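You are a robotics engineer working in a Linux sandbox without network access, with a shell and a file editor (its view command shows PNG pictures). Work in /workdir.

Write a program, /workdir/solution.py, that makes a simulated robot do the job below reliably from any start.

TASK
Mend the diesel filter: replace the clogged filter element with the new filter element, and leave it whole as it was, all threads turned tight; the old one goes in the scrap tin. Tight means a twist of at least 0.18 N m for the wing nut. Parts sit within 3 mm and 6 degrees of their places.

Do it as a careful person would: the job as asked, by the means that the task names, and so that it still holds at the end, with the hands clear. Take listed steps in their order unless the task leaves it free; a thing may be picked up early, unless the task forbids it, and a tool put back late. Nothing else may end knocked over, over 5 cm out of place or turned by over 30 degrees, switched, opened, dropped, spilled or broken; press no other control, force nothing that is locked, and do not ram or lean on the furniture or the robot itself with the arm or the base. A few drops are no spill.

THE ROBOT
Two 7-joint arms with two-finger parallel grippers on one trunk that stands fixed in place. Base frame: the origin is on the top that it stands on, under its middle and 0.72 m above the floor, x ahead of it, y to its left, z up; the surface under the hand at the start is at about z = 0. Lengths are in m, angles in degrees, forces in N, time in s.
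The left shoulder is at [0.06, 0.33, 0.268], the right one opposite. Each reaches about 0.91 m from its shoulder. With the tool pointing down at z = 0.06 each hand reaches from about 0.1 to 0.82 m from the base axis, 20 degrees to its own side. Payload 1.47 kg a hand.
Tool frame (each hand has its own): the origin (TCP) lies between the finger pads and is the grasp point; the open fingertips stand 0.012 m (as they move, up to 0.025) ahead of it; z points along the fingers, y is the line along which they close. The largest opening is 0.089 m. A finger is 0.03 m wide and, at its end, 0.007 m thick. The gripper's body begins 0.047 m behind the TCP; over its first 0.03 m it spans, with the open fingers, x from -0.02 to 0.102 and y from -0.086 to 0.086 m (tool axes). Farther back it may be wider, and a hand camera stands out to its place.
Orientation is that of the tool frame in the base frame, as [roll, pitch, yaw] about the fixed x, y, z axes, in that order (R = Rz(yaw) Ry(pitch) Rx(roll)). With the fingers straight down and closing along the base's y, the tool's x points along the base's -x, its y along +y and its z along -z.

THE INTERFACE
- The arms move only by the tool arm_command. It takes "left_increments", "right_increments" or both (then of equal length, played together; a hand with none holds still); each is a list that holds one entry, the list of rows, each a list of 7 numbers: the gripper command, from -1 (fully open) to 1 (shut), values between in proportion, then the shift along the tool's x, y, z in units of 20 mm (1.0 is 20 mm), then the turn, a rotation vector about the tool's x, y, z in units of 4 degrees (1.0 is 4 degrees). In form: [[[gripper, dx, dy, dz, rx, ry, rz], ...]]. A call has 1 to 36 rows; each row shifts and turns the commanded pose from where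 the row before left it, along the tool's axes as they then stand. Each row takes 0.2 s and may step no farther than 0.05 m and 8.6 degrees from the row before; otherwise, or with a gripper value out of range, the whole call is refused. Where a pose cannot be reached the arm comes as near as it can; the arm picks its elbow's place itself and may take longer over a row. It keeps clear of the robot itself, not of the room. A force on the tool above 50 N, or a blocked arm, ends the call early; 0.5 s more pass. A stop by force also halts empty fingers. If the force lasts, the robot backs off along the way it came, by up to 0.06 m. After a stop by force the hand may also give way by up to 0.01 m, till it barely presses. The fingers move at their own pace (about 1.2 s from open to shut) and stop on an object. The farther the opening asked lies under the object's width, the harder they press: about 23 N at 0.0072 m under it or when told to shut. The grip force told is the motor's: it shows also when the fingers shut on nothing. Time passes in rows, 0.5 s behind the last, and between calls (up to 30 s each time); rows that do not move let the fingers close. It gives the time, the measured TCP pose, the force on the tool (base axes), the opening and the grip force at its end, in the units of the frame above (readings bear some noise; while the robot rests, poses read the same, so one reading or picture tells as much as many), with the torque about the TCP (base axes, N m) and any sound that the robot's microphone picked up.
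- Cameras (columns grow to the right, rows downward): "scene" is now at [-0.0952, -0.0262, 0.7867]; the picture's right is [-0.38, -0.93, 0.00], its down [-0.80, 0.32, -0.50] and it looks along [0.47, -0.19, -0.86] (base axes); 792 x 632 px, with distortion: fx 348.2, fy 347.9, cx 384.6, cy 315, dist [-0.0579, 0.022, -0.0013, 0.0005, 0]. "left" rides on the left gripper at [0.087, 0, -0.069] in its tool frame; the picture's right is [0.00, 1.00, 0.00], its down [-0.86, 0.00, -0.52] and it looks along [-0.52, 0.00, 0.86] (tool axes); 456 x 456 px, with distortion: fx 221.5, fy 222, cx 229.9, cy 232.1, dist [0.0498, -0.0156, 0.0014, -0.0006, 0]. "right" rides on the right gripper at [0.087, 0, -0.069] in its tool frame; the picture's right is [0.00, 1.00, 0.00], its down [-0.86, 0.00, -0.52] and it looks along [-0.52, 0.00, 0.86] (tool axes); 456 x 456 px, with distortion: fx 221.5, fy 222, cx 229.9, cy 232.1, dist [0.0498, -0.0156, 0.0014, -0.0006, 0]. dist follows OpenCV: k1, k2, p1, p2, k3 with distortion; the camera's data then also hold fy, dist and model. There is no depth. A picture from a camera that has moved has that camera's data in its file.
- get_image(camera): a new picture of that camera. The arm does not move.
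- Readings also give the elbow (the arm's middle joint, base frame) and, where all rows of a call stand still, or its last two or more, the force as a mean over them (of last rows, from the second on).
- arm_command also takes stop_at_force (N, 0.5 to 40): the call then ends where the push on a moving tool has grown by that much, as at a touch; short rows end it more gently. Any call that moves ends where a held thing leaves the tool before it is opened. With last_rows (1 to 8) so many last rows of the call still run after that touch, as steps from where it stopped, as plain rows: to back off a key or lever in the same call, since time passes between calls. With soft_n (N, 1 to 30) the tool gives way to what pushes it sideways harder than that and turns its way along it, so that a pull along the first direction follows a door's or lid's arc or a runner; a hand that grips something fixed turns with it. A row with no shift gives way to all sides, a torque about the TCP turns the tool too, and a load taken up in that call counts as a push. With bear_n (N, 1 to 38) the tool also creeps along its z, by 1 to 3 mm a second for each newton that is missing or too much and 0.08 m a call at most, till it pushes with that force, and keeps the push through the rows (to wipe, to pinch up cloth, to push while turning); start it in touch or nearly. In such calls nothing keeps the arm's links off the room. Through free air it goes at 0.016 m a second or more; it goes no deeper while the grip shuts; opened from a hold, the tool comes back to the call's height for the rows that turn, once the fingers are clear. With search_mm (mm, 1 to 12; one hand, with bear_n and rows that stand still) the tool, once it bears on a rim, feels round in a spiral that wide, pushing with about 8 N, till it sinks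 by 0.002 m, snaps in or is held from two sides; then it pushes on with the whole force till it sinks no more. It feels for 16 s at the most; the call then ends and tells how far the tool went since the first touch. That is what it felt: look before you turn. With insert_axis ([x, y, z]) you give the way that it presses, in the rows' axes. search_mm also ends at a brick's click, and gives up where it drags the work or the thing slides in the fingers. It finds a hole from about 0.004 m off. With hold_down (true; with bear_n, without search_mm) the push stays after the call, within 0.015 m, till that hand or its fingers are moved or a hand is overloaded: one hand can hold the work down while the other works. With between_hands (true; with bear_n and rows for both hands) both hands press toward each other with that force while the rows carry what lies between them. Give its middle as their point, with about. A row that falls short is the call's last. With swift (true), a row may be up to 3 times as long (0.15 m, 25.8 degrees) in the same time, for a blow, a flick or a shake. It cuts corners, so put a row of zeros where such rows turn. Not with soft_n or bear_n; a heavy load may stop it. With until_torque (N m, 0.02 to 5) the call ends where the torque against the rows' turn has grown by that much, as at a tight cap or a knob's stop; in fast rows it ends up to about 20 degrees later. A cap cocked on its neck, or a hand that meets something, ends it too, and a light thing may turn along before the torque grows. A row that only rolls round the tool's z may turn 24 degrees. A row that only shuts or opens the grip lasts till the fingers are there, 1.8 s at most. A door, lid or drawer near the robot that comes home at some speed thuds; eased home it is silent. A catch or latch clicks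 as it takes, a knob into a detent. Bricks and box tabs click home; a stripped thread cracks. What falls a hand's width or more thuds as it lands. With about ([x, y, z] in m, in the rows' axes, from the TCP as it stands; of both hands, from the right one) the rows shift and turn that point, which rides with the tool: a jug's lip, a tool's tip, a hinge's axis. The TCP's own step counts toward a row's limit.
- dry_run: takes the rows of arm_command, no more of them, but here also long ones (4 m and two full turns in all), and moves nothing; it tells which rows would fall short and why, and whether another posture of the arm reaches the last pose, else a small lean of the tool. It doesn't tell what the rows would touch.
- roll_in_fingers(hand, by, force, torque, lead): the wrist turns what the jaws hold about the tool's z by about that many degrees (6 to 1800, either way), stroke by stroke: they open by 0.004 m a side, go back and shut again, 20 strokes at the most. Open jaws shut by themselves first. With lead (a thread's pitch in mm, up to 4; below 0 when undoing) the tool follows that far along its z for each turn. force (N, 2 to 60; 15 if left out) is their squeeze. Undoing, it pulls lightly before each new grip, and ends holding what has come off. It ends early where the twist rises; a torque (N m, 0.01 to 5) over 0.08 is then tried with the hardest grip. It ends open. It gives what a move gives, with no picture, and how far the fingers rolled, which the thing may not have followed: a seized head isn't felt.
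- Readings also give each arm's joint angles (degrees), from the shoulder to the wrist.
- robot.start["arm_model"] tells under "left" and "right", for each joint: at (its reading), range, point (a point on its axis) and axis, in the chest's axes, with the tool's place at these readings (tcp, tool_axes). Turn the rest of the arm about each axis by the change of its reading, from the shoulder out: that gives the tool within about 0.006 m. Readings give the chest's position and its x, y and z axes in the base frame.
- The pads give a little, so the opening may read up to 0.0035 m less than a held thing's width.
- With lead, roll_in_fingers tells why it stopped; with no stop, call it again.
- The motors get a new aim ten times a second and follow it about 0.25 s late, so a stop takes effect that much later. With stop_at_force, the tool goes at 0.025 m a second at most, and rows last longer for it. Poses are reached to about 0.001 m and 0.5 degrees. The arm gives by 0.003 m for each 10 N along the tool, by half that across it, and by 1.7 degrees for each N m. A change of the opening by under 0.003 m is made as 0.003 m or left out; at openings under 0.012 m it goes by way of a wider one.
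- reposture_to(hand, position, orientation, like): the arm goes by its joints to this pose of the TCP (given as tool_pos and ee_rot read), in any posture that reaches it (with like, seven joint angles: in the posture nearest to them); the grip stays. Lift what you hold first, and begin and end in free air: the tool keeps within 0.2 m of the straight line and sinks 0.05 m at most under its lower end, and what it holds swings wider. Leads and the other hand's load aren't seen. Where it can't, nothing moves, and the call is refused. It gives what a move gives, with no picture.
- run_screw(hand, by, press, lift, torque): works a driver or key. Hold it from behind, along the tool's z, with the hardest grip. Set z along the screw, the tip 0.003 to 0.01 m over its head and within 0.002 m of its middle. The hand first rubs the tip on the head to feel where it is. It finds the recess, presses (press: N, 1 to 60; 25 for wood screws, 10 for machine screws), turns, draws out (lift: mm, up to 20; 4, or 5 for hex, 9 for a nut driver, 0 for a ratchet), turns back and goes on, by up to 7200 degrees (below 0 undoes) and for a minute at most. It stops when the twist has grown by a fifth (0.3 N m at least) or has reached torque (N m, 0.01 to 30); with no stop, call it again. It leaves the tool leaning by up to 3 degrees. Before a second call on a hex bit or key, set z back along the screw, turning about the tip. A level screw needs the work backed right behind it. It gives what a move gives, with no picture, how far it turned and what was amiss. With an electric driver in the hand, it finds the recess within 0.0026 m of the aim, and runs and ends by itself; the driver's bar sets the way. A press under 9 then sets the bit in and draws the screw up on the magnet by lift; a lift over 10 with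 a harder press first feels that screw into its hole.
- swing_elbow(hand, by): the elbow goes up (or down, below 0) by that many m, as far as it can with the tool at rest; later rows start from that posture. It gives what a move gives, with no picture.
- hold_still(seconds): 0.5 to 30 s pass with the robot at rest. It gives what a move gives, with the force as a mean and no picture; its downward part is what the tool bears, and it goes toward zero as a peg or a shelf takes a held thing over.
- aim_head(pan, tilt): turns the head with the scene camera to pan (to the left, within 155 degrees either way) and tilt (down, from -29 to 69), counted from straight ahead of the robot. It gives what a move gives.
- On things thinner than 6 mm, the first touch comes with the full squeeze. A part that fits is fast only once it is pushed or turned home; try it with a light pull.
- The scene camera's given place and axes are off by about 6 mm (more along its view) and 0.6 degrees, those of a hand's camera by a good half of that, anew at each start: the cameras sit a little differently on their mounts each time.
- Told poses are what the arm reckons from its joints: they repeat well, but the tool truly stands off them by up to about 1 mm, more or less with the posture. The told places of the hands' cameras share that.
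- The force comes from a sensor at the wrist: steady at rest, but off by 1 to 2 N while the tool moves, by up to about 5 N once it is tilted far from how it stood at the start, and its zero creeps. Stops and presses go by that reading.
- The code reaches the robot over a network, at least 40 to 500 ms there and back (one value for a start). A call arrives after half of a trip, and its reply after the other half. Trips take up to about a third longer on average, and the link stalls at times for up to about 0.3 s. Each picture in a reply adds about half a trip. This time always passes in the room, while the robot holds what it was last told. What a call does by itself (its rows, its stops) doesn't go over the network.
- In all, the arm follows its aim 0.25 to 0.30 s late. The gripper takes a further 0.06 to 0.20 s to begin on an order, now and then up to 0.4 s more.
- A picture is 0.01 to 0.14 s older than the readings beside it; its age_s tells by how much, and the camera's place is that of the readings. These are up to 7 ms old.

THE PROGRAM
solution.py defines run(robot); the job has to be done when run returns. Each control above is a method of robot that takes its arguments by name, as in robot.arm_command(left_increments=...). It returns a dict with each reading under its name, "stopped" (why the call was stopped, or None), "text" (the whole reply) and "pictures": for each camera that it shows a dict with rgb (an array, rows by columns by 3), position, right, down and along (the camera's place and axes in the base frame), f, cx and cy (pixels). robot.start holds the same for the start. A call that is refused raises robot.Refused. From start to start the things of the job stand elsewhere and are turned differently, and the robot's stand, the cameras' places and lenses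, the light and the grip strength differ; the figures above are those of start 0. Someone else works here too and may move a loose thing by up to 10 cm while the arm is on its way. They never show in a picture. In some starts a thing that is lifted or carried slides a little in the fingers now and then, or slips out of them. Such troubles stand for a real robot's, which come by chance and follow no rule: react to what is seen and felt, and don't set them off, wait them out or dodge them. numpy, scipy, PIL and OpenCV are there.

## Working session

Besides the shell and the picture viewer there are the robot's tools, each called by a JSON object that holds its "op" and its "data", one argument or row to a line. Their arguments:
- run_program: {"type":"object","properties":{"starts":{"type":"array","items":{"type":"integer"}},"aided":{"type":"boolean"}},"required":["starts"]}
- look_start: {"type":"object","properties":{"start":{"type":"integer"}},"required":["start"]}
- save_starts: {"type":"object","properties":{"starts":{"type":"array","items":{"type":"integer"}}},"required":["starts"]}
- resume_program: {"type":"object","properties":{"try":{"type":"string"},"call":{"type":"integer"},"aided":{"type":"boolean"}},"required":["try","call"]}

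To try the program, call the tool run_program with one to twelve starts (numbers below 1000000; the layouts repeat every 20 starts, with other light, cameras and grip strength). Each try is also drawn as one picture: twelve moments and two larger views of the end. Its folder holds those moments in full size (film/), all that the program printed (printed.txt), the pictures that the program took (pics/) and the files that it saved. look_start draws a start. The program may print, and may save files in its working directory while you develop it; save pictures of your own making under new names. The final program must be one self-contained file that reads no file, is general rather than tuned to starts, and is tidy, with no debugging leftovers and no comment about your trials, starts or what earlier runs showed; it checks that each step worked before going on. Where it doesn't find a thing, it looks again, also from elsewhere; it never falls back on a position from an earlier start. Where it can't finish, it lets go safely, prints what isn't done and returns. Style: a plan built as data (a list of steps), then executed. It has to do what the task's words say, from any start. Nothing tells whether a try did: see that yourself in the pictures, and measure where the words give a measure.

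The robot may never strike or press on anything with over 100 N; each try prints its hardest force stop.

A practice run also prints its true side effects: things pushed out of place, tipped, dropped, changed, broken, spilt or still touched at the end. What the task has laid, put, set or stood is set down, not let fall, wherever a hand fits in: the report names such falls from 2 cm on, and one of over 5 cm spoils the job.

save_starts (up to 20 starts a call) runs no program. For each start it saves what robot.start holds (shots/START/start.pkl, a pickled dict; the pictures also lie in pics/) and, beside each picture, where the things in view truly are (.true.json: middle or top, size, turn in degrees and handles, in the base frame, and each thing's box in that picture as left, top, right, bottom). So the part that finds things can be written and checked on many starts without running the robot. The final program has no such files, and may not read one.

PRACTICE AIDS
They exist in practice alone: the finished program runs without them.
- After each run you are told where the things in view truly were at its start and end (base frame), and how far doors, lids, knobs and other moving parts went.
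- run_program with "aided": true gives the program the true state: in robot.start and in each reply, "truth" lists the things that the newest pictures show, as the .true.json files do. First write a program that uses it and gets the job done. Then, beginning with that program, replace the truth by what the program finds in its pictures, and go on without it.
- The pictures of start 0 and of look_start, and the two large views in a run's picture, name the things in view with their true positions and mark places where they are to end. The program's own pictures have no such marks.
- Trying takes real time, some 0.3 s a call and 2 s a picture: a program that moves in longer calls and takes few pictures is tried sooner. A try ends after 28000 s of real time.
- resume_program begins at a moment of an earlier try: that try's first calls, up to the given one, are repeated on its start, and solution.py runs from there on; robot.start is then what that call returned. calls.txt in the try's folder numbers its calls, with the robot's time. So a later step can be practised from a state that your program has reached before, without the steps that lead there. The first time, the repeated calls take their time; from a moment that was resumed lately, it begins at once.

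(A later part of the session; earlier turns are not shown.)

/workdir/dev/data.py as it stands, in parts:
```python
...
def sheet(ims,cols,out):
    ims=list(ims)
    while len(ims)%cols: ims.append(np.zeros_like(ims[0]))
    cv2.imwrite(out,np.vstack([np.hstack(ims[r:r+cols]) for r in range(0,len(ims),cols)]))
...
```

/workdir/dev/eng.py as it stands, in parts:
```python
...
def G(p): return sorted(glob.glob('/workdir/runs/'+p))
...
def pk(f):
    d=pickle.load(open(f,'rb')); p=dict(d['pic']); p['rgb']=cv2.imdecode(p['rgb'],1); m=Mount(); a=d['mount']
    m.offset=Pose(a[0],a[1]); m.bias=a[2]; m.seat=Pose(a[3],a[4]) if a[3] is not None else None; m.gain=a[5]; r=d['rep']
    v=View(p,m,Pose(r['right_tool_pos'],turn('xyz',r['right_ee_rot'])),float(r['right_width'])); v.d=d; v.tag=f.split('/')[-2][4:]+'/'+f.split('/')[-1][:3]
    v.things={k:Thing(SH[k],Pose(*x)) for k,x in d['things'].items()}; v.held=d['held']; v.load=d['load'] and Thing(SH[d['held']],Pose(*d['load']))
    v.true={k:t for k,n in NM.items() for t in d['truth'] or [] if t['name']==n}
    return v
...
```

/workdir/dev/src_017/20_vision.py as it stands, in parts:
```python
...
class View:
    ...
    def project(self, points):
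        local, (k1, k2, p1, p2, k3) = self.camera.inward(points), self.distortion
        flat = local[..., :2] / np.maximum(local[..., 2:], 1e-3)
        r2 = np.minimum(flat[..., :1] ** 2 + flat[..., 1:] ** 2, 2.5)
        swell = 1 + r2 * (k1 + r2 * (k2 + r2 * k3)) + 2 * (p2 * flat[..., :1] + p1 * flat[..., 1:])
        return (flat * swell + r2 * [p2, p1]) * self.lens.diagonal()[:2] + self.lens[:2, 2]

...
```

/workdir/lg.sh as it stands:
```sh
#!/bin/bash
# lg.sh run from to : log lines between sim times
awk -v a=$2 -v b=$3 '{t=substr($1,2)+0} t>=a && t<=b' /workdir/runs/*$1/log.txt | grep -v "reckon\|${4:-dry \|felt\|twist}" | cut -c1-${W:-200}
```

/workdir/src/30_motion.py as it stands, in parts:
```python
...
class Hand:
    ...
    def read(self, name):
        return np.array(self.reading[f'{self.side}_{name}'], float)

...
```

```bash
cd /workdir && (python3 dev/park_test.py 0 > /tmp/p0.txt 2>&1 & python3 dev/park_test.py 1 > /tmp/p1.txt 2>&1; wait); cat /tmp/p0.txt /tmp/p1.txt | tr -s ' '
```

```text
0: n[102 8] w[-97 3] c[ 66 -123] p[-104 -63] | | -12 -12 -12 -12 -11 3s
2: n[103 9] w[-96 3] c[ 43 -147] p[ 92 -75] | | -11 -11 -12 -12 -11 3s
4: erect [-102 8] | n[102 -39] w[ 84 -93] c[ 78 -182] p[-92 -63] | | -12 -9 -12 -11 -11 5s
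6: erect [102 9] | n[-101 9] w[ 98 -80] c[ 44 -146] p[-102 -62] | | -12 -12 -12 -11 -12 5s
8: n[101 7] w[-98 2] c[ 54 -184] p[-104 -64] | | -12 -12 -12 -12 -11 3s
10: n[101 9] w[-98 3] c[ -79 -123] p[103 -75] | | -10 -11 -12 -12 -11 3s
12: n[-92 8] w[95 27] c[ 76 -123] p[-106 -63] | | -12 -12 -12 -11 -12 3s
14: erect [-102 7] | n[101 8] w[ 96 -58] c[ 65 -147] p[-93 -76] | | -12 -7 -12 -11 -11 5s
16: erect [-102 8] | n[102 8] w[ 97 -69] c[ 30 -147] p[ 103 -208] | | -12 -10 -12 -11 -11 5s
18: n[ 90 -98] w[-97 4] c[ 6 -146] p[ 92 -26] | | -12 -11 -12 -12 -11 2s
0w: n[102 -2] w[-97 5] c[ -6 -121] p[ 91 -86] | | -12 -8 -12 -12 -11 3s
2w: n[103 7] w[-96 2] c[ 31 -112] p[-103 -64] | | -12 -12 -12 -12 -11 2s
4w: erect [-103 8] | n[100 -27] w[ -26 -201] c[ -81 -135] p[102 -75] | | -12 -11 -12 -12 -11 6s
6w: erect [ 91 -29] | n[-100 7] w[99 50] c[ -77 -136] p[-102 -64] | | -11 -11 -12 -11 -12 5s
8w: n[92 9] w[-95 3] c[ 32 -135] p[ 94 -63] | | -12 -11 -12 -12 -11 3s
10w: n[104 8] w[-95 3] c[ -41 -147] p[-90 -75] | | -12 -12 -12 -12 -11 2s
12w: n[101 7] w[-98 2] c[ 77 -184] p[-93 -64] | | -12 -12 -12 -12 -11 3s
14w: erect [-102 7] | n[101 7] w[ 96 -58] c[ 77 -148] p[-93 -64] | | -12 -7 -12 -11 -11 5s
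16w: erect [-101 9] | n[102 10] w[ 97 -56] c[ 78 -146] p[-92 -62] | | -12 -6 -12 -11 -11 5s
18w: n[-101 9] w[ 98 -201] c[ 92 -51] p[-103 -50] | | -12 -12 -12 -12 -12 2s
1: erect [ 90 -133] | n[102 9] w[-97 4] c[ -6 -146] p[-91 -86] | | -12 -12 -12 -12 -11 6s
3: erect [-101 7] | n[102 7] w[ 97 -70] c[ 30 -148] p[ 104 -209] | | -12 -10 -12 -11 -11 6s
5: n[ 79 -194] w[-96 4] c[ -5 -146] p[92 -2] | | -12 -11 -12 -12 -12 3s
7: n[102 9] w[-98 4] c[ 18 -134] p[103 -74] | | -12 -11 -12 -12 -11 3s
9: n[102 9] w[-97 3] c[ 31 -182] p[-91 -87] | | -12 -9 -12 -12 -11 3s
11: n[102 9] w[-97 4] c[ 30 -122] p[-104 -62] | | -12 -12 -12 -12 -11 4s
13: n[101 8] w[-98 3] c[ 41 -183] p[-105 -63] | | -12 -12 -12 -12 -11 5s
15: n[ 90 -98] w[-98 4] c[ 6 -146] p[-92 -86] | | -12 -12 -12 -12 -11 5s
17: erect [-101 8] | n[102 8] w[ 97 -57] c[ 66 -147] p[-92 -63] | | -12 -6 -12 -11 -11 5s
19: n[101 8] w[-98 3] c[ 41 -135] p[-105 -63] | | -12 -12 -12 -12 -11 3s
1w: erect [-101 -4] | n[102 8] w[ 97 -69] c[ 90 -195] p[-104 -208] | | -12 -11 -12 -11 -11 5s
3w: erect [-103 8] | n[100 8] w[ 95 -57] c[ 76 -147] p[-93 -75] | | -12 -7 -12 -11 -11 5s
5w: n[102 -1] w[-97 5] c[ -79 -121] p[91 60] | | -12 -11 -12 -12 -11 3s
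7w: n[102 7] w[-97 2] c[ -78 -112] p[-104 -209] | | -12 -11 -12 -12 -11 3s
9w: n[102 8] w[-97 3] c[ 78 -111] p[-92 57] | | -12 -12 -12 -12 -11 3s
11w: n[103 8] w[-96 3] c[ -17 -135] p[-103 -76] | | -12 -12 -12 -12 -11 3s
13w: n[102 9] w[-97 4] c[ 90 -194] p[-104 -62] | | -12 -12 -12 -12 -11 3s
15w: n[103 -2] w[-96 5] c[ -29 -181] p[92 59] | | -12 -11 -12 -12 -11 3s
17w: erect [ 91 -87] | n[104 -3] w[-96 3] c[ 92 -195] p[-90 -87] | | -12 -12 -12 -12 -11 4s
19w: n[-90 -98] w[-97 4] c[ 78 -98] p[91 -2] | | -12 -11 -12 -12 -12 2s
```

{"op": "run_program", "data": {
  "starts": [134,120,122,124,137,145,148,149],
  "aided": true
}}

```text
start 134: the program ran to its end; ended at 946 s after 519 calls; force stops 0; side effects: none; picture: runs/022_start134/film.png
truly, at the start (base frame, m): new filter element middle [0.549, -0.015, 0.025], turned 95.0 degrees; filter cover middle [0.35, 0.091, 0.106], turned -90.0 degrees; copper washer middle [0.35, 0.091, 0.143], turned -90.0 degrees; wing nut middle [0.35, 0.091, 0.157], turned -90.0 degrees; scrap tin middle [0.298, -0.092, 0.033], turned -79.0 degrees; filter board middle [0.35, 0.016, 0.008], turned -90.0 degrees; rubber seal middle [0.371, -0.209, 0.033], turned -90.0 degrees; rubber seal middle [0.429, -0.209, 0.033], turned -90.0 degrees; filter body middle [0.35, 0.091, 0.084], turned -90.0 degrees; rubber seal middle [0.313, -0.209, 0.033], turned -90.0 degrees; rubber seal middle [0.255, -0.209, 0.033], turned -90.0 degrees; dust ring middle [0.371, -0.289, 0.033], turned -90.0 degrees; dust ring middle [0.429, -0.289, 0.033], turned -90.0 degrees; dust ring middle [0.313, -0.289, 0.033], turned -90.0 degrees; dust ring middle [0.255, -0.289, 0.033], turned -90.0 degrees; thick short bolt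 middle [0.502, 0.319, 0.011], turned 67.0 degrees
truly, at the end (base frame, m): new filter element middle [0.351, 0.09, 0.07], turned 132.0 degrees; filter cover middle [0.351, 0.09, 0.106], turned -94.0 degrees; copper washer middle [0.351, 0.09, 0.142], turned 121.0 degrees; wing nut middle [0.35, 0.09, 0.157], turned -111.0 degrees; clogged filter element middle [0.299, -0.092, 0.054], turned -79.0 degrees; scrap tin middle [0.298, -0.092, 0.033], turned -79.0 degrees; filter body middle [0.35, 0.09, 0.084], turned -93.0 degrees; filter board middle [0.35, 0.016, 0.008], turned -90.0 degrees; rubber seal middle [0.371, -0.209, 0.033], turned -90.0 degrees; rubber seal middle [0.313, -0.209, 0.033], turned -90.0 degrees; rubber seal middle [0.429, -0.209, 0.033], turned -90.0 degrees; rubber seal middle [0.255, -0.209, 0.033], turned -90.0 degrees; dust ring middle [0.371, -0.289, 0.033], turned -90.0 degrees; dust ring middle [0.313, -0.289, 0.033], turned -90.0 degrees; dust ring middle [0.429, -0.289, 0.033], turned -90.0 degrees
truly, parts that move: ball stud turns from 0 (shut) to 22 (open) degrees: -0 at the start, -0 to -0 on the way, -0 at the end
312:DROP washer 2 29 | 318:copper washer has slipped out of hand | 412:DROP cover 3 7 | 418:filter cover has slipped out of hand | 917:The wing nut is turned tight with 0.26 N m. | 946:The filter is mended. t=946

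start 120: the program ran to its end; ended at 1069 s after 678 calls; force stops 0; side effects: none; picture: runs/022_start120/film.png
truly, at the start (base frame, m): new filter element middle [0.406, -0.204, 0.05], turned 57.0 degrees; filter cover middle [0.3, -0.009, 0.106], turned -90.0 degrees; copper washer middle [0.3, -0.009, 0.143], turned -90.0 degrees; wing nut middle [0.3, -0.009, 0.157], turned -90.0 degrees; scrap tin middle [0.24, -0.184, 0.033], turned -90.0 degrees; rubber seal middle [0.321, -0.309, 0.033], turned -90.0 degrees; ball joint middle [0.58, 0.247, 0.014], turned 122.0 degrees; small nut middle [0.492, 0.226, 0.007], turned -50.0 degrees; thick short bolt middle [0.452, 0.219, 0.011], turned 67.0 degrees; rubber seal middle [0.263, -0.309, 0.033], turned -90.0 degrees; rubber seal middle [0.379, -0.309, 0.033], turned -90.0 degrees; ball stud middle [0.544, 0.262, 0.016], turned to -0.0 degrees (shut 0.0, open 22.0); small nut middle [0.476, 0.237, 0.007], turned -30.0 degrees; flat washer middle [0.503, 0.243, 0.005], turned -90.0 degrees; parts tray middle [0.618, 0.216, 0.014], turned -51.0 degrees; thin short bolt middle [0.478, 0.255, 0.009], turned 105.0 degrees
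truly, at the end (base frame, m): new filter element middle [0.301, -0.009, 0.07], turned 87.0 degrees; filter cover middle [0.301, -0.009, 0.106], turned -76.0 degrees; copper washer middle [0.231, 0.011, 0.018], turned -91.0 degrees; wing nut middle [0.403, -0.001, 0.027], turned 45.0 degrees; clogged filter element middle [0.24, -0.184, 0.054], turned -91.0 degrees; scrap tin middle [0.24, -0.184, 0.033], turned -90.0 degrees; filter body middle [0.3, -0.009, 0.084], turned -90.0 degrees; filter board middle [0.3, -0.084, 0.008], turned -90.0 degrees; rubber seal middle [0.321, -0.309, 0.033], turned -90.0 degrees; rubber seal middle [0.263, -0.309, 0.033], turned -90.0 degrees; rubber seal middle [0.379, -0.309, 0.033], turned -90.0 degrees; rubber seal middle [0.205, -0.309, 0.033], turned -90.0 degrees; wash basin middle [0.551, 0.7, 0.169], turned -90.0 degrees; dust ring middle [0.321, -0.389, 0.033], turned -90.0 degrees; emery paper middle [0.489, 0.728, 0.114], its own corners [[0.482, 0.699, 0.104], [0.519, 0.732, 0.104], [0.494, 0.758, 0.104], [0.456, 0.725, 0.11]], 85% lying open; dust ring middle [0.263, -0.389, 0.033], turned -90.0 degrees
truly, parts that move: ball stud turns from 0 (shut) to 22 (open) degrees: -0 at the start, -0 to -0 on the way, -0 at the end
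239:DROP washer 2 4 | 244:copper washer has slipped out of hand | 290:DROP cover 1 6 | 295:filter cover has slipped out of hand | 649:jaws did not close on copper washer | 702:jaws did not close on copper washer | 749:copper washer is not where it was | 837:jaws did not close on copper washer | 890:jaws did not close on copper washer | 942:copper washer is not where it was | 1059:jaws did not close on copper washer | 1069:Not done: fit copper washer; start wing nut on its thread; tighten win t=1069

start 122: the program ran to its end; ended at 1064 s after 647 calls; force stops 0; side effects: df clogged was dropped, not set down; picture: runs/022_start122/film.png
truly, at the start (base frame, m): new filter element middle [0.514, -0.126, 0.035], turned 54.0 degrees; filter cover middle [0.35, 0.041, 0.106], turned -90.0 degrees; copper washer middle [0.35, 0.041, 0.143], turned -90.0 degrees; wing nut middle [0.35, 0.041, 0.157], turned -90.0 degrees; scrap tin middle [0.257, -0.121, 0.033], turned 126.0 degrees; rubber seal middle [0.371, -0.259, 0.033], turned -90.0 degrees; filter body middle [0.35, 0.041, 0.084], turned -90.0 degrees; rubber seal middle [0.313, -0.259, 0.033], turned -90.0 degrees; rubber seal middle [0.429, -0.259, 0.033], turned -90.0 degrees; rubber seal middle [0.255, -0.259, 0.033], turned -90.0 degrees; filter board middle [0.35, -0.034, 0.008], turned -90.0 degrees; dust ring middle [0.371, -0.339, 0.033], turned -90.0 degrees; dust ring middle [0.313, -0.339, 0.033], turned -90.0 degrees; dust ring middle [0.429, -0.339, 0.033], turned -90.0 degrees; thick short bolt middle [0.502, 0.269, 0.011], turned 67.0 degrees; dust ring middle [0.255, -0.339, 0.033], turned -90.0 degrees
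truly, at the end (base frame, m): new filter element middle [0.35, 0.041, 0.07], turned 68.0 degrees; filter cover middle [0.35, 0.04, 0.106], turned 45.0 degrees; copper washer middle [0.35, 0.041, 0.142], turned -99.0 degrees; wing nut middle [0.35, 0.041, 0.157], turned -106.0 degrees; clogged filter element middle [0.256, -0.119, 0.044], turned -53.0 degrees; scrap tin middle [0.256, -0.122, 0.033], turned 126.0 degrees; filter body middle [0.35, 0.041, 0.084], turned -90.0 degrees; filter board middle [0.35, -0.034, 0.008], turned -90.0 degrees; rubber seal middle [0.371, -0.259, 0.033], turned -90.0 degrees; rubber seal middle [0.313, -0.259, 0.033], turned -90.0 degrees; rubber seal middle [0.429, -0.259, 0.033], turned -90.0 degrees; rubber seal middle [0.255, -0.259, 0.033], turned -90.0 degrees; dust ring middle [0.371, -0.339, 0.033], turned -90.0 degrees; dust ring middle [0.313, -0.339, 0.033], turned -90.0 degrees; dust ring middle [0.429, -0.339, 0.033], turned -90.0 degrees
truly, parts that move: ball stud turns from 0 (shut) to 22 (open) degrees: -0 at the start, -0 to -0 on the way, -0 at the end
233:right arm did not get there: stopped in row 4 (right hand): held thing | 314:DROP cover 2 7 | 320:filter cover has slipped out of hand | 656:DROP old 6 8 | 662:clogged filter element has slipped out of hand | 794:right arm did not get there: stopped in row 3 (right hand): held thing | 1040:The wing nut is turned tight with 0.26 N m. | 1064:The filter is mended. t=1064

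start 124: the program ran to its end; ended at 867 s after 489 calls; force stops 0; side effects: df clogged was dropped, not set down; picture: runs/022_start124/film.png
truly, at the start (base frame, m): new filter element middle [0.558, 0.027, 0.025], turned 84.0 degrees; filter cover middle [0.35, 0.191, 0.106], turned -90.0 degrees; copper washer middle [0.35, 0.191, 0.143], turned -90.0 degrees; wing nut middle [0.35, 0.191, 0.157], turned -90.0 degrees; scrap tin middle [0.305, 0.016, 0.033], turned -107.0 degrees; rubber seal middle [0.429, -0.109, 0.033], turned -90.0 degrees; rubber seal middle [0.371, -0.109, 0.033], turned -90.0 degrees; rubber seal middle [0.313, -0.109, 0.033], turned -90.0 degrees; dust ring middle [0.429, -0.189, 0.033], turned -90.0 degrees; dust ring middle [0.371, -0.189, 0.033], turned -90.0 degrees; filter board middle [0.35, 0.116, 0.008], turned -90.0 degrees; rubber seal middle [0.255, -0.109, 0.033], turned -90.0 degrees; dust ring middle [0.313, -0.189, 0.033], turned -90.0 degrees; filter body middle [0.35, 0.191, 0.084], turned -90.0 degrees; thick short bolt middle [0.502, 0.419, 0.011], turned 67.0 degrees; pebble middle [0.654, -0.116, 0.004], turned -71.0 degrees
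truly, at the end (base frame, m): new filter element middle [0.35, 0.191, 0.07], turned 90.0 degrees; filter cover middle [0.351, 0.19, 0.106], turned -90.0 degrees; copper washer middle [0.35, 0.191, 0.142], turned -74.0 degrees; wing nut middle [0.35, 0.191, 0.157], turned -105.0 degrees; clogged filter element middle [0.306, 0.017, 0.054], turned -124.0 degrees; scrap tin middle [0.305, 0.016, 0.033], turned -107.0 degrees; filter body middle [0.35, 0.191, 0.084], turned -90.0 degrees; filter board middle [0.35, 0.116, 0.008], turned -90.0 degrees; rubber seal middle [0.371, -0.109, 0.033], turned -90.0 degrees; rubber seal middle [0.313, -0.109, 0.033], turned -90.0 degrees; rubber seal middle [0.429, -0.109, 0.033], turned -90.0 degrees; rubber seal middle [0.255, -0.109, 0.033], turned -90.0 degrees; dust ring middle [0.371, -0.189, 0.033], turned -90.0 degrees; dust ring middle [0.313, -0.189, 0.033], turned -90.0 degrees; dust ring middle [0.429, -0.189, 0.033], turned -90.0 degrees
365:DROP plate 3 5 | 371:pressure plate has slipped out of hand | 451:DROP old 7 8 | 459:clogged filter element has slipped out of hand | 838:The wing nut is turned tight with 0.28 N m. | 867:The filter is mended. t=867

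start 137: the program ran to its end; ended at 1196 s after 702 calls; force stops 0; side effects: none; picture: runs/022_start137/film.png
truly, at the start (base frame, m): new filter element middle [0.544, -0.063, 0.025], turned 86.0 degrees; filter cover middle [0.35, 0.141, 0.106], turned -90.0 degrees; copper washer middle [0.35, 0.141, 0.143], turned -90.0 degrees; wing nut middle [0.35, 0.141, 0.157], turned -90.0 degrees; scrap tin middle [0.29, -0.034, 0.033], turned -90.0 degrees; filter body middle [0.35, 0.141, 0.084], turned -90.0 degrees; thick short bolt middle [0.502, 0.369, 0.011], turned 67.0 degrees; small nut middle [0.526, 0.387, 0.007], turned -30.0 degrees; thin short bolt middle [0.528, 0.405, 0.009], turned 105.0 degrees; big nut middle [0.519, 0.421, 0.009], turned -70.0 degrees; small nut middle [0.542, 0.376, 0.007], turned -50.0 degrees; rubber seal middle [0.371, -0.159, 0.033], turned -90.0 degrees; rubber seal middle [0.429, -0.159, 0.033], turned -90.0 degrees; flat washer middle [0.553, 0.393, 0.005], turned -90.0 degrees; big nut middle [0.545, 0.427, 0.009], turned -90.0 degrees; rubber seal middle [0.313, -0.159, 0.033], turned -90.0 degrees
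truly, at the end (base frame, m): new filter element middle [0.349, 0.141, 0.07], turned 138.0 degrees; filter cover middle [0.35, 0.141, 0.106], turned -88.0 degrees; copper washer middle [0.35, 0.142, 0.142], turned -136.0 degrees; wing nut middle [0.35, 0.141, 0.157], turned -104.0 degrees; clogged filter element middle [0.291, -0.035, 0.054], turned -75.0 degrees; scrap tin middle [0.29, -0.034, 0.033], turned -90.0 degrees; filter body middle [0.35, 0.141, 0.084], turned -90.0 degrees; filter board middle [0.35, 0.066, 0.008], turned -90.0 degrees; rubber seal middle [0.371, -0.159, 0.033], turned -90.0 degrees; rubber seal middle [0.313, -0.159, 0.033], turned -90.0 degrees; rubber seal middle [0.429, -0.159, 0.033], turned -90.0 degrees; rubber seal middle [0.255, -0.159, 0.033], turned -90.0 degrees; dust ring middle [0.371, -0.239, 0.033], turned -90.0 degrees; dust ring middle [0.313, -0.239, 0.033], turned -90.0 degrees; dust ring middle [0.429, -0.239, 0.033], turned -90.0 degrees
truly, parts that move: ball stud turns from 0 (shut) to 22 (open) degrees: -0 at the start, -0 to -0 on the way, -0 at the end
115:right arm did not get there: stopped in row 7 (right hand): held thing | 217:DROP new 11 12 | 225:new filter element has slipped out of hand | 473:right arm did not get there: stopped in row 14 (right hand): held thin | 530:DROP cover 5 7 | 537:filter cover has slipped out of hand | 599:pressure plate has slipped out of hand | 668:FAULT tin | 675:right arm did not get there: out of reach | 783:there is no way into tin | 1168:The wing nut is turned tight with 0.26 N m. | 1196:The filter is mended. t=1196

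start 145: the program ran to its end; ended at 1044 s after 660 calls; force stops 0; side effects: none; picture: runs/022_start145/film.png
truly, at the start (base frame, m): new filter element middle [0.437, -0.025, 0.05], turned 175.0 degrees; filter cover middle [0.35, 0.091, 0.106], turned -90.0 degrees; copper washer middle [0.35, 0.091, 0.143], turned -90.0 degrees; wing nut middle [0.35, 0.091, 0.157], turned -90.0 degrees; scrap tin middle [0.19, -0.065, 0.028], turned 114.0 degrees; filter body middle [0.35, 0.091, 0.084], turned -90.0 degrees; thick short bolt middle [0.502, 0.319, 0.011], turned 67.0 degrees; small nut middle [0.526, 0.337, 0.007], turned -30.0 degrees; small nut middle [0.542, 0.326, 0.007], turned -50.0 degrees; rubber seal middle [0.371, -0.209, 0.033], turned -90.0 degrees; thin short bolt middle [0.528, 0.355, 0.009], turned 105.0 degrees; rubber seal middle [0.429, -0.209, 0.033], turned -90.0 degrees; rubber seal middle [0.313, -0.209, 0.033], turned -90.0 degrees; big nut middle [0.519, 0.371, 0.009], turned -70.0 degrees; filter board middle [0.35, 0.016, 0.008], turned -90.0 degrees; flat washer middle [0.553, 0.343, 0.005], turned -90.0 degrees
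truly, at the end (base frame, m): new filter element middle [0.35, 0.092, 0.07], turned 127.0 degrees; filter cover middle [0.351, 0.092, 0.106], turned -90.0 degrees; copper washer middle [0.35, 0.092, 0.142], turned -61.0 degrees; wing nut middle [0.35, 0.091, 0.157], turned -105.0 degrees; clogged filter element middle [0.152, -0.045, 0.034], turned -178.0 degrees; scrap tin middle [0.174, -0.047, 0.026], turned 92.0 degrees; filter body middle [0.35, 0.091, 0.084], turned -90.0 degrees; filter board middle [0.35, 0.016, 0.008], turned -90.0 degrees; rubber seal middle [0.371, -0.209, 0.033], turned -90.0 degrees; rubber seal middle [0.313, -0.209, 0.033], turned -90.0 degrees; rubber seal middle [0.429, -0.209, 0.033], turned -90.0 degrees; rubber seal middle [0.255, -0.209, 0.033], turned -90.0 degrees; dust ring middle [0.371, -0.289, 0.033], turned -90.0 degrees; dust ring middle [0.313, -0.289, 0.033], turned -90.0 degrees; dust ring middle [0.429, -0.289, 0.033], turned -90.0 degrees
truly, parts that move: ball stud turns from 0 (shut) to 22 (open) degrees: -0 at the start, -0 to -0 on the way, -0 at the end
361:there is no way into tin | 369:DROP old 4 7 | 376:clogged filter element has slipped out of hand | 526:DROP new 2 6 | 532:new filter element has slipped out of hand | 619:fingers did not get round new filter element | 665:fingers did not get round new filter element | 1017:The wing nut is turned tight with 0.27 N m. | 1044:The filter is mended. t=1044

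start 148: the program ran to its end; ended at 748 s after 455 calls; force stops 0; side effects: none; picture: runs/022_start148/film.png
truly, at the start (base frame, m): new filter element middle [0.439, -0.023, 0.05], turned 93.0 degrees; filter cover middle [0.35, 0.091, 0.106], turned -90.0 degrees; copper washer middle [0.35, 0.091, 0.143], turned -90.0 degrees; wing nut middle [0.35, 0.091, 0.157], turned -90.0 degrees; scrap tin middle [0.29, -0.084, 0.033], turned -90.0 degrees; filter body middle [0.35, 0.091, 0.084], turned -90.0 degrees; rubber seal middle [0.371, -0.209, 0.033], turned -90.0 degrees; rubber seal middle [0.429, -0.209, 0.033], turned -90.0 degrees; rubber seal middle [0.313, -0.209, 0.033], turned -90.0 degrees; filter board middle [0.35, 0.016, 0.008], turned -90.0 degrees; thick short bolt middle [0.502, 0.319, 0.011], turned 67.0 degrees; rubber seal middle [0.255, -0.209, 0.033], turned -90.0 degrees; dust ring middle [0.371, -0.289, 0.033], turned -90.0 degrees; dust ring middle [0.429, -0.289, 0.033], turned -90.0 degrees; dust ring middle [0.313, -0.289, 0.033], turned -90.0 degrees; small nut middle [0.526, 0.337, 0.007], turned -30.0 degrees
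truly, at the end (base frame, m): new filter element middle [0.349, 0.09, 0.07], turned 63.0 degrees; filter cover middle [0.35, 0.09, 0.106], turned -90.0 degrees; copper washer middle [0.35, 0.09, 0.142], turned -90.0 degrees; wing nut middle [0.35, 0.09, 0.157], turned -103.0 degrees; clogged filter element middle [0.291, -0.084, 0.054], turned -91.0 degrees; scrap tin middle [0.29, -0.084, 0.033], turned -90.0 degrees; filter body middle [0.35, 0.09, 0.084], turned -90.0 degrees; filter board middle [0.35, 0.016, 0.008], turned -90.0 degrees; rubber seal middle [0.371, -0.209, 0.033], turned -90.0 degrees; rubber seal middle [0.313, -0.209, 0.033], turned -90.0 degrees; rubber seal middle [0.429, -0.209, 0.033], turned -90.0 degrees; rubber seal middle [0.255, -0.209, 0.033], turned -90.0 degrees; dust ring middle [0.371, -0.289, 0.033], turned -90.0 degrees; dust ring middle [0.313, -0.289, 0.033], turned -90.0 degrees; dust ring middle [0.429, -0.289, 0.033], turned -90.0 degrees; dust ring middle [0.255, -0.289, 0.033], turned -90.0 degrees
truly, parts that move: ball stud turns from 0 (shut) to 22 (open) degrees: -0 at the start, -0 to -0 on the way, -0 at the end
246:DROP cover 0 8 | 251:filter cover has slipped out of hand | 386:DROP plate 10 12 | 393:pressure plate has slipped out of hand | 725:The wing nut is turned tight with 0.27 N m. | 748:The filter is mended. t=748

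start 149: the program ran to its end; ended at 929 s after 537 calls; force stops 0; side effects: none; picture: runs/022_start149/film.png
truly, at the start (base frame, m): new filter element middle [0.429, -0.078, 0.05], turned 70.0 degrees; filter cover middle [0.35, 0.041, 0.106], turned -90.0 degrees; copper washer middle [0.35, 0.041, 0.143], turned -90.0 degrees; wing nut middle [0.35, 0.041, 0.157], turned -90.0 degrees; scrap tin middle [0.274, -0.152, 0.033], turned 96.0 degrees; rubber seal middle [0.371, -0.259, 0.033], turned -90.0 degrees; rubber seal middle [0.313, -0.259, 0.033], turned -90.0 degrees; rubber seal middle [0.429, -0.259, 0.033], turned -90.0 degrees; rubber seal middle [0.255, -0.259, 0.033], turned -90.0 degrees; dust ring middle [0.371, -0.339, 0.033], turned -90.0 degrees; dust ring middle [0.313, -0.339, 0.033], turned -90.0 degrees; dust ring middle [0.429, -0.339, 0.033], turned -90.0 degrees; dust ring middle [0.255, -0.339, 0.033], turned -90.0 degrees; filter board middle [0.35, -0.034, 0.008], turned -90.0 degrees; filter body middle [0.35, 0.041, 0.084], turned -90.0 degrees; lorry joint cross middle [0.33, -0.486, 0.094], turned -90.0 degrees
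truly, at the end (base frame, m): new filter element middle [0.351, 0.04, 0.07], turned 70.0 degrees; filter cover middle [0.351, 0.04, 0.106], turned -95.0 degrees; copper washer middle [0.35, 0.04, 0.142], turned -130.0 degrees; wing nut middle [0.35, 0.04, 0.157], turned -105.0 degrees; clogged filter element middle [0.275, -0.152, 0.054], turned -80.0 degrees; scrap tin middle [0.274, -0.152, 0.033], turned 96.0 degrees; filter body middle [0.35, 0.04, 0.084], turned -90.0 degrees; filter board middle [0.35, -0.034, 0.008], turned -90.0 degrees; rubber seal middle [0.371, -0.259, 0.033], turned -90.0 degrees; rubber seal middle [0.313, -0.259, 0.033], turned -90.0 degrees; rubber seal middle [0.429, -0.259, 0.033], turned -90.0 degrees; rubber seal middle [0.255, -0.259, 0.033], turned -90.0 degrees; dust ring middle [0.371, -0.339, 0.033], turned -90.0 degrees; dust ring middle [0.313, -0.339, 0.033], turned -90.0 degrees; dust ring middle [0.429, -0.339, 0.033], turned -90.0 degrees; dust ring middle [0.255, -0.339, 0.033], turned -90.0 degrees
truly, parts that move: ball stud turns from 0 (shut) to 22 (open) degrees: -0 at the start, -0 to -0 on the way, -0 at the end
252:DROP washer 0 4 | 257:copper washer has slipped out of hand | 340:right arm did not get there: out of reach | 362:copper washer is not where it was | 450:DROP cover 7 8 | 457:filter cover has slipped out of hand | 645:right arm did not get there: stopped in row 4 (right hand): held thing | 903:The wing nut is turned tight with 0.31 N m. | 929:The filter is mended. t=929
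```

```bash
cd /workdir && W=190 ./lg.sh 022_start120 235 290; echo ...; W=190 ./lg.sh 022_start120 630 760
```

```text
[236]   grasped washer (300.7 -9.2 165.7) y-0 l0 w0 w 0.03
[238]  set_down washer (203.4 -6.0 40.7) y0 l0 w46
[239] DROP washer 2 4
[240]   #133 heard: thud [0.2038, -0.0057, 0.1935] [0.0, -0.4, -0.2] w 0.06
[244] Trouble: the copper washer has slipped out of the hand
[255]   regrouped; truth {'washer': ([0.23, -0.004, 0.018], 0)}
[267]   inspect p22 True (203.8 -5.6 193.5) washer e=0.84 c=0.77 x=470 at (230.3 -3.8 17.9) tilt 3 | true d=(0.3 0.2 -0.1) tilt 0
[267] STEP clear_cover call 154 cpu 38
[267]  grasp cover (300.7 -9.2 154.5) y0 l0 w40
[278]   sighted p23 True body e=0.77 c=-0.25 x=882 at (300.8 -9.2 84.0) tilt 0 | true d=(0.8 -0.2 0.0) tilt 0
[278]   sighted p23 True cover e=0.66 c=0.61 x=1085 at (300.6 -9.1 105.1) tilt 0 | true d=(0.6 -0.1 -0.9) tilt 0
[284]   grasped cover (300.8 -9.2 154.5) y0 l0 w0 w 0.0239
[289]  set_down cover (366.8 -132.0 99.0) y0 l0 w40
[290] DROP cover 1 6
...
[631]   #364 stopped in row 35 (right hand): TOUCH [0.3012, -0.0098, 0.1553] [-0.2, -0.4, -2.0] w 0.0232
[637]   sighted p60 True body e=0.78 c=-0.25 x=819 at (300.7 -9.1 84.0) tilt 0 | true d=(0.7 -0.1 -0.0) tilt 0
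[637]   sighted p60 True cover e=0.69 c=0.66 x=1017 at (300.9 -9.5 105.5) tilt 0 | true d=(-0.1 0.5 -0.5) tilt 0
[637]   slide_on True
[637] STEP fit_washer call 370 cpu 116
[637]  grasp washer (230.7 -3.8 40.7) y0 l0 w46
[642]   sighted p61 True washer e=0.56 c=0.28 x=293 at (230.2 -3.7 17.5) tilt 0 | true d=(0.2 0.3 -0.5) tilt 0
[646]   #378 stopped in row 4 (right hand): TOUCH [0.2302, -0.0029, 0.0423] [-0.4, -0.2, -0.1] w 0.046
[646]   sighted p62 True washer e=0.52 c=0.27 x=313 at (230.5 -3.6 17.5) tilt 0 | true d=(0.5 0.4 -0.5) tilt 0
[649] Trouble: the jaws did not close on the copper washer
[658]   regrouped; truth {'washer': ([0.23, -0.001, 0.018], 0)}
[671]   places washer ['(226.0 8.0)', '(300.7 -9.1)', '(340.0 -208.0)', '(420.0 -232.0)', '(222.0 62.0)', '(202.0 -306.0)'] [0.23, -0.001, 0.018]
[685]   inspect p69 True (226.0 8.0 10.2) washer e=0.82 c=0.69 x=520 at (231.1 -1.0 16.7) tilt 7 | true d=(1.1 -0.0 -1.3) tilt 0
[685]  grasp washer (230.9 -1.1 40.7) y0 l0 w46
[695]   sighted p70 True washer e=0.62 c=0.45 x=295 at (230.6 -0.7 17.5) tilt 0 | true d=(0.6 0.3 -0.5) tilt 0
[698]   #418 stopped in row 4 (right hand): TOUCH [0.2298, -0.001, 0.0425] [-0.4, -0.4, -0.4] w 0.046
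[699]   sighted p71 True washer e=0.52 c=0.17 x=312 at (230.9 -0.5 17.5) tilt 0 | true d=(0.9 0.5 -0.5) tilt 0
[702] Trouble: the jaws did not close on the copper washer
[712]   REPOSTURE [ -2.8 -33.5  34.7 120.8  18.5  87.9 -63.5] (300.5 -84.2 350.0) y-90 l0 w89
[713]    ->  [ 45.9 -25.9  -0.2 121.8   0.   84.  -44.4]
[713]   regrouped; truth {'washer': ([0.231, -0.002, 0.018], 0)}
[727]   places washer ['(340.0 -208.0)', '(300.7 -9.1)', '(228.0 6.0)', '(420.0 -232.0)', '(230.0 68.0)', '(262.0 -306.0)'] [0.231, -0.002, 0.018]
[738]   inspect p78 True (340.0 -208.0 10.2) washer e=0.56 c=0.03 x=379 at (371.1 -205.0 21.2) tilt 91 | true d=(140.1 -203.0 3.2) tilt 0
[738]  grasp washer (383.7 -205.1 44.4) y-181 l-10 w42
[749]   sighted p79 False washer e=0.25 c=-0.47 x=258 at (365.4 -203.4 21.2) tilt 89 | true d=(134.4 -201.4 3.2) tilt 0
[749] Trouble: the copper washer is not where it was
[758]   regrouped; truth {'washer': ([0.231, -0.002, 0.018], 0)}
```

```bash
cd /workdir && W=190 ./lg.sh 022_start122 650 830; echo; W=190 ./lg.sh 022_start124 450 540; cat runs/022_start124/printed.txt | tail -5 | cut -c1-300; ls runs/022_start124 | grep -v pk
```

```text
[656] DROP old 6 8
[658]   #384 heard: thud [0.2571, -0.1203, 0.2427] [0.0, 0.2, 0.4] w 0.0823
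[662] Trouble: the clogged filter element has slipped out of the hand
[673]   regrouped; truth {'old': ([0.234, -0.111, 0.044], 90)}
[684]   inspect p64 True (257.2 -120.8 32.7) tin e=0.76 c=0.13 x=2958 at (256.6 -121.3 33.4) tilt 0 | true d=(0.6 -0.3 0.4) tilt 0
[699]   inspect p67 True (257.0 -120.3 242.7) old e=0.59 c=0.57 x=1174 at (232.9 -111.5 42.4) tilt 94 | true d=(-1.1 -0.5 -1.6) tilt 90
[699]  grasp old (234.2 -110.6 78.5) y-54 l0 w82
[708]   sighted p68 True old e=0.60 c=0.85 x=431 at (233.7 -112.3 42.5) tilt 86 | true d=(-0.3 -1.3 -1.5) tilt 90
[711]   sighted p69 True old e=0.55 c=0.82 x=446 at (233.5 -113.1 42.5) tilt 86 | true d=(-0.5 -2.1 -1.5) tilt 90
[713]   grasped old (234.9 -111.5 78.5) y-56 l0 w0 w 0.0703
[719]   sighted p70 True tin e=0.63 c=0.03 x=660 at (255.4 -121.1 32.7) tilt 0 | true d=(-0.6 0.9 -0.3) tilt 0
[719]  set_down old (256.5 -120.4 82.6) y-53 l0 w82
[726]   #436 stopped in row 12 (right hand): TOUCH [0.2573, -0.12, 0.0787] [0.0, -0.3, 0.6] w 0.0701
[740]   inspect p73 True (255.4 -121.1 46.6) old e=0.55 c=0.62 x=1268 at (255.5 -119.0 44.2) tilt 94 | true d=(-0.5 -0.0 0.2) tilt 90
[740] STEP fit_new call 451 cpu 139
[740]  grasp new (514.0 -125.3 75.0) y0 l0 w68
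[749]   sighted p74 True new e=0.75 c=0.04 x=675 at (518.4 -129.5 35.0) tilt 0 | true d=(0.4 0.5 0.0) tilt 0
[752]   sighted p75 True new e=0.70 c=0.09 x=771 at (518.8 -129.3 35.1) tilt 0 | true d=(0.8 0.7 0.1) tilt 0
[755]   grasped new (518.4 -129.5 75.0) y0 l0 w0 w 0.0516
[761]   sighted p76 True body e=0.73 c=-0.22 x=1124 at (349.8 41.2 84.1) tilt 0 | true d=(-0.2 0.2 0.1) tilt 0
[763]   line_up p76 (0.0 0.0) load (-0.1 0.2 75.0) firm/slid e 0.64 0.75 slid-firm (0.7 -0.1 -0.2) tilt 2 true off stud (-1.0 -1.0) aim-meas (0.2 -0.1 0.2)
[773]   #468 stopped in row 9 (right hand): TOUCH [0.3497, 0.0412, 0.1105] [-0.2, -0.1, 0.4] w 0.0516
[779]   sighted p77 True body e=0.76 c=-0.35 x=1245 at (350.1 41.3 84.1) tilt 0 | true d=(0.1 0.3 0.1) tilt 0
[779]   sighted p77 True new e=0.78 c=-0.37 x=388 at (350.0 41.4 70.7) tilt 1 | true d=(-0.0 0.4 0.7) tilt 0
[779]   slide_on True
[779] STEP fit_plate call 474 cpu 141
[779]  grasp plate (454.7 -32.3 44.1) y-90 l0 w36
[786]   sighted p78 True plate e=0.68 c=0.56 x=468 at (454.8 -32.7 22.1) tilt 0 | true d=(-0.2 0.3 0.1) tilt 0
[790]   sighted p79 True plate e=0.66 c=0.37 x=420 at (454.5 -32.5 22.1) tilt 0 | true d=(-0.5 0.5 0.1) tilt 0
[793]   grasped plate (454.8 -32.7 44.1) y-90 l0 w0 w 0.0199
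[794]   #485 stopped in row 3 (right hand): the held thing left the tool [0.4545, -0.0325, 0.0592] [-0.5, 0.0, 0.2] w 0.0
[794] Trouble: the right arm did not get there: stopped in row 3 (right hand): the held thing left the tool; the commanded pose is now the measured one
[804]   regrouped; truth {'plate': ([0.455, -0.034, 0.022], 0)}
[815]   inspect p82 True (454.4 -32.6 59.0) plate e=0.79 c=0.42 x=899 at (454.8 -32.9 22.7) tilt 3 | true d=(-0.2 1.1 0.7) tilt 0
[815]  grasp plate (454.6 -32.9 44.0) y-120 l0 w36
[827]   sighted p83 True plate e=0.71 c=0.61 x=472 at (454.8 -33.5 22.0) tilt 0 | true d=(-0.2 0.5 0.0) tilt 0
[830]   sighted p84 True plate e=0.65 c=0.49 x=429 at (454.5 -33.1 22.1) tilt 0 | true d=(-0.5 0.9 0.1) tilt 0

[451] DROP old 7 8
[454]   #251 heard: thud [0.3058, 0.0163, 0.2435] [-0.2, 0.0, 0.0] w 0.0824
[459] Trouble: the clogged filter element has slipped out of the hand
[470]   REPOSTURE [ 12.5  18.   54.9  82.1 -14.7  87.7 -23.1] (350.7 116.0 350.0) y-90 l0 w89
[472]    ->  [ 54.9  11.6   2.4  82.5  -0.5  86.2 -33. ]
[472]   regrouped; truth {'old': ([0.306, 0.017, 0.054], 0)}
[487]   inspect p37 True (305.8 16.0 32.6) tin e=0.69 c=0.01 x=3031 at (305.8 15.8 33.2) tilt 0 | true d=(0.8 -0.2 0.2) tilt 0
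[507]   inspect p40 True (305.8 16.4 243.4) old e=0.83 c=0.75 x=1411 at (306.7 16.8 54.7) tilt 0 | true d=(0.7 -0.2 0.7) tilt 0
[507]  grasp old (306.6 16.9 94.7) y0 l0 w68
[522]   sighted p41 True old e=0.79 c=0.63 x=711 at (306.9 17.1 54.7) tilt 0 | true d=(0.9 0.1 0.7) tilt 0
[527]   sighted p42 True old e=0.73 c=0.58 x=790 at (306.5 17.2 54.7) tilt 0 | true d=(0.5 0.2 0.7) tilt 0
[530]   grasped old (306.9 17.1 94.7) y-0 l0 w0 w 0.0509
[536]   sighted p43 True tin e=0.65 c=0.17 x=879 at (305.4 16.0 32.7) tilt 0 | true d=(0.4 0.0 -0.3) tilt 0
[536]  set_down old (305.4 16.1 93.2) y-17 l0 w63
365:DROP plate 3 5 | 371:pressure plate has slipped out of hand | 451:DROP old 7 8 | 459:clogged filter element has slipped out of hand | 838:The wing nut is turned tight with 0.28 N m. | 867:The filter is mended. t=867
calls.txt
film
film.png
log.txt
pics
printed.txt
solution.py
```

```bash
cd /workdir && W=190 ./lg.sh 022_start137 660 810 "felt\|twist" | cut -c1-190 | uniq -c -f3 | cut -c5-; echo; W=190 ./lg.sh 022_start145 335 376 "felt\|twist"| uniq -c -f3 | cut -c5-; echo; W=190 ./lg.sh 022_start145 526 730;  echo; W=220 ./lg.sh 022_start149 257 365
```

```text
  1 [668] FAULT tin
  1 [668]   sighted p58 True tin e=0.33 c=-0.90 x=418 at (346.0 6.2 32.7) tilt 0 | true d=(56.0 40.2 -0.3) tilt 0
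  1 [668]  set_down old (345.5 6.1 93.3) y-0 l0 w64
  1 [675] Trouble: the right arm did not get there: out of reach
  1 [682]  set_down old (450.0 -64.0 90.3) y0 l1 w64
  1 [690]   #401 stopped in row 10 (right hand): TOUCH [0.4502, -0.0642, 0.0919] [-0.8, -0.6, 1.0] w 0.0516
  1 [709]   inspect p61 True (450.0 -64.4 50.3) old e=0.81 c=0.73 x=1423 at (442.1 -65.0 51.4) tilt 0 | true d=(0.1 -0.0 1.4) tilt 0
  1 [709]   regrouped; truth {}
  1 [726]   inspect p64 False (346.0 6.2 32.7) tin e=0.37 c=-0.50 x=3034 at (307.0 -28.4 29.6) tilt 15 | true d=(17.0 5.6 -3.4) tilt 0
  1 [726]   dry right hand would fall short: row 6, 7 (row 6: the arm is stretched; short by 0.011 m and 11.0 degrees; no clear posture reaches the last pos
  1 [747]   places tin ['(284.6 -38.6)', '(289.6 -33.6)', '(344.6 126.4)'] [0.29, -0.034, 0.033]
  1 [762]   inspect p70 True (284.6 -38.6 17.5) tin e=0.65 c=-0.17 x=3012 at (289.1 -33.7 32.1) tilt 5 | true d=(-0.9 0.3 -0.9) tilt 0
  1 [762]  grasp old (441.9 -64.8 90.1) y0 l0 w68
  1 [775]   sighted p71 True old e=0.72 c=0.53 x=710 at (442.4 -64.8 50.1) tilt 0 | true d=(0.4 0.2 0.1) tilt 0
  1 [779]   sighted p72 True old e=0.70 c=0.52 x=792 at (442.6 -64.7 50.3) tilt 0 | true d=(0.6 0.3 0.3) tilt 0
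  1 [782]   grasped old (442.4 -64.8 90.1) y0 l0 w0 w 0.0508
  1 [783] Trouble: there is no way into the tin
  1 [791]   REPOSTURE [ 16.7   3.1  38.5  94.   -1.7  83.4 -34.9] (349.6 66.4 350.0) y-90 l0 w0
  1 [793]    ->  [ 34.    3.   20.6  93.6  -1.1  83.8 -35.5]
  1 [793]  set_down old (402.7 -64.1 90.0) y0 l0 w63
  1 [800]   #471 stopped in row 8 (right hand): TOUCH [0.4021, -0.0634, 0.0962] [-1.1, 0.0, 1.0] w 0.05
  1 [802]   #472 stopped in row 2 (right hand): TOUCH [0.4021, -0.0634, 0.0962] [-1.2, -0.3, 1.4] w 0.05

  1 [338]   inspect p34 True (165.1 -48.3 25.5) tin e=0.72 c=0.17 x=3071 at (164.6 -47.0 25.8) tilt 7 | true d=(-0.4 0.0 0.8) tilt 9
  1 [338]  grasp old (349.6 91.8 110.0) y0 l0 w68
  1 [346]   sighted p35 True body e=0.75 c=-0.11 x=1432 at (349.8 91.7 84.0) tilt 0 | true d=(-0.2 0.7 -0.0) tilt 0
  1 [346]   sighted p35 True old e=0.68 c=0.54 x=441 at (350.1 91.6 70.0) tilt 0 | true d=(0.1 0.6 -0.0) tilt 0
  1 [355]   grasped old (349.8 91.6 110.0) y0 l0 w0 w 0.052
  1 [361] Trouble: there is no way into the tin
  1 [368]  set_down old (450.9 100.0 90.0) y-45 l0 w64
  1 [369] DROP old 4 7
  1 [372]   #226 heard: thud [0.4509, 0.0996, 0.2429] [0.7, 0.5, -0.3] w 0.0823
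  1 [376] Trouble: the clogged filter element has slipped out of the hand

[526] DROP new 2 6
[528]   #333 heard: thud [0.3636, 0.0726, 0.2434] [1.0, 0.5, 0.1] w 0.0819
[532] Trouble: the new filter element has slipped out of the hand
[543]   regrouped; truth {'new': ([0.426, -0.027, 0.041], 90)}
[554]   inspect p59 False (363.5 72.6 243.3) new e=0.42 c=0.14 x=756 at (334.7 60.9 36.8) tilt 35 | true d=(-91.3 87.9 -4.2) tilt 90
[581]   places new ['(426.0 -30.0)', '(349.8 91.6)', '(194.0 -62.0)'] [0.426, -0.027, 0.041]
[590]   REPOSTURE [-31.7  -6.6  74.   98.7   6.5  83.   86.5] (383.6 12.4 350.0) y-225 l0 w89
[593]    ->  [35.1 -1.6 11.3 98.8  0.4 82.5 91.4]
[598]   inspect p66 True (426.0 -30.0 39.5) new e=0.61 c=0.27 x=1345 at (427.1 -26.4 42.2) tilt 92 | true d=(1.1 0.6 1.2) tilt 90
[598]  grasp new (435.2 -33.5 54.9) y-41 l40 w62
[615]   sighted p67 True new e=0.53 c=0.62 x=492 at (426.3 -26.2 42.1) tilt 88 | true d=(0.3 0.8 1.1) tilt 90
[619]   sighted p68 True new e=0.56 c=0.77 x=391 at (429.3 -29.0 42.1) tilt 88 | true d=(3.3 -2.0 1.1) tilt 90
[619] Trouble: the fingers did not get round the new filter element
[627]   regrouped; truth {'new': ([0.426, -0.027, 0.041], 90)}
[639]   places new ['(426.0 -30.0)', '(349.8 91.6)', '(194.0 -64.0)'] [0.426, -0.027, 0.041]
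[650]   inspect p75 True (426.0 -30.0 39.5) new e=0.63 c=0.31 x=1332 at (426.7 -26.4 41.6) tilt 92 | true d=(0.7 0.6 0.6) tilt 90
[650]  grasp new (433.0 -31.9 56.2) y-221 l-30 w62
[660]   sighted p76 True new e=0.65 c=0.01 x=795 at (426.8 -26.4 41.4) tilt 88 | true d=(0.8 0.6 0.4) tilt 90
[665]   sighted p77 True new e=0.58 c=-0.35 x=557 at (425.4 -27.7 41.5) tilt 88 | true d=(-0.6 -0.7 0.5) tilt 90
[665] Trouble: the fingers did not get round the new filter element
[675]   REPOSTURE [-45.   22.1 109.4 101.5 -20.8  86.5 -22.7] (350.1 16.7 350.0) y-90 l0 w89
[678]    ->  [ 40.4  -5.    9.1 102.3   0.7  82.8 -40.5]
[678]   regrouped; truth {'new': ([0.426, -0.027, 0.041], 90)}
[691]   places new ['(426.0 -30.0)', '(349.8 91.6)', '(194.0 -58.0)'] [0.426, -0.027, 0.041]
[702]   inspect p84 True (426.0 -30.0 39.5) new e=0.63 c=0.26 x=1342 at (426.8 -26.4 41.8) tilt 88 | true d=(0.8 0.6 0.8) tilt 90
[702]  grasp new (430.1 -29.3 44.3) y-41 l60 w62
[718]   sighted p85 True new e=0.68 c=0.70 x=342 at (427.0 -27.0 41.8) tilt 88 | true d=(1.0 0.0 0.8) tilt 90
[723]   sighted p86 True new e=0.60 c=0.78 x=391 at (427.2 -27.6 41.7) tilt 88 | true d=(1.2 -0.6 0.7) tilt 90
[726]   grasped new (430.4 -29.9 44.3) y-41 l60 w0 w 0.0517
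[727]  set_down new (439.9 -12.2 55.9) y-135 l-25 w62

[257] Trouble: the copper washer has slipped out of the hand
[269]   regrouped; truth {'washer': ([0.333, 0.041, 0.137], 52)}
[281]   inspect p22 False (277.9 43.5 194.0) washer e=0.93 c=0.00 x=136 at (313.7 75.0 4.7) tilt 62 | true d=(-19.3 34.0 -132.3) tilt 52
[301]   places washer ['(349.9 41.1)', '(250.0 -266.0)', '(312.0 -270.0)', '(372.0 -272.0)'] [0.333, 0.041, 0.137]
[312]   inspect p29 True (349.9 41.1 153.0) washer e=0.66 c=0.87 x=644 at (332.7 42.0 136.3) tilt 55 | true d=(-0.3 1.0 -0.7) tilt 52
[312]  grasp washer (316.1 42.7 157.3) y-3 l-20 w42
[328]   REPOSTURE [  -6.4  -27.9   56.8  114.5    8.    69.  -130. ] (316.1 42.7 350.0) y-3 l-20 w42
[330]    ->  [  63.8  -12.5    0.5  113.9  -19.3   71.5 -108.1]
[332]   sighted p30 True washer e=0.83 c=0.92 x=307 at (333.7 42.3 136.3) tilt 55 | true d=(0.7 1.3 -0.7) tilt 52
[337]   sighted p31 True washer e=0.73 c=0.93 x=328 at (334.5 42.1 136.2) tilt 55 | true d=(1.5 1.1 -0.8) tilt 52
[340] Trouble: the right arm did not get there: out of reach
[345]   #187 heard: thud [0.3168, 0.0486, 0.1681] [0.5, -0.1, -0.2] w 0.042
[351]   regrouped; truth {}
[351]  grasp washer (319.9 41.0 158.9) y-175 l50 w42
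[359]   REPOSTURE [ 10.2 -38.7  50.6 135.6 -16.6  41.6  65.9] (319.9 41.0 350.0) y-175 l50 w42
[361]    ->  [ 41.5 -24.9  26.6 133.5 -42.9  51.4  85.2]
[362]   sighted p32 False washer e=0.21 c=0.33 x=251 at (329.8 37.6 136.3) tilt 55 | true d=(4.8 -66.4 106.3) tilt 0
[362] Trouble: the copper washer is not where it was
```

```bash
cd /workdir && sed -n 30,60p dev/eng.py; cat > /tmp/q.py <<'E'
exec(open('/workdir/dev/eng.py').read())
ims=[]
for n in (76,77,78):
    v=pk(G('022_start120/%03d*.pk'%n)[0]); v=v[0] if isinstance(v,tuple) else v
    ims.append(v.rgb[:,:,::-1].copy()); cv2.circle(ims[-1],tuple(v.project(np.array([.371,-.205,.021])).astype(int)),22,(0,255,0),1)
sheet(ims,3,'/tmp/a.png')
E
python3 /tmp/q.py
```

```text
    d=pickle.load(open(f,'rb')); p=dict(d['pic']); p['rgb']=cv2.imdecode(p['rgb'],1); m=Mount(); a=d['mount']
    m.offset=Pose(a[0],a[1]); m.bias=a[2]; m.seat=Pose(a[3],a[4]) if a[3] is not None else None; m.gain=a[5]; r=d['rep']
    v=View(p,m,Pose(r['right_tool_pos'],turn('xyz',r['right_ee_rot'])),float(r['right_width'])); v.d=d; v.tag=f.split('/')[-2][4:]+'/'+f.split('/')[-1][:3]
    v.things={k:Thing(SH[k],Pose(*x)) for k,x in d['things'].items()}; v.held=d['held']; v.load=d['load'] and Thing(SH[d['held']],Pose(*d['load']))
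    v.true={k:t for k,n in NM.items() for t in d['truth'] or [] if t['name']==n}
    return v
def mm(v): return '('+' '.join(f'{x*1e3:5.1f}' for x in v)+')'
```

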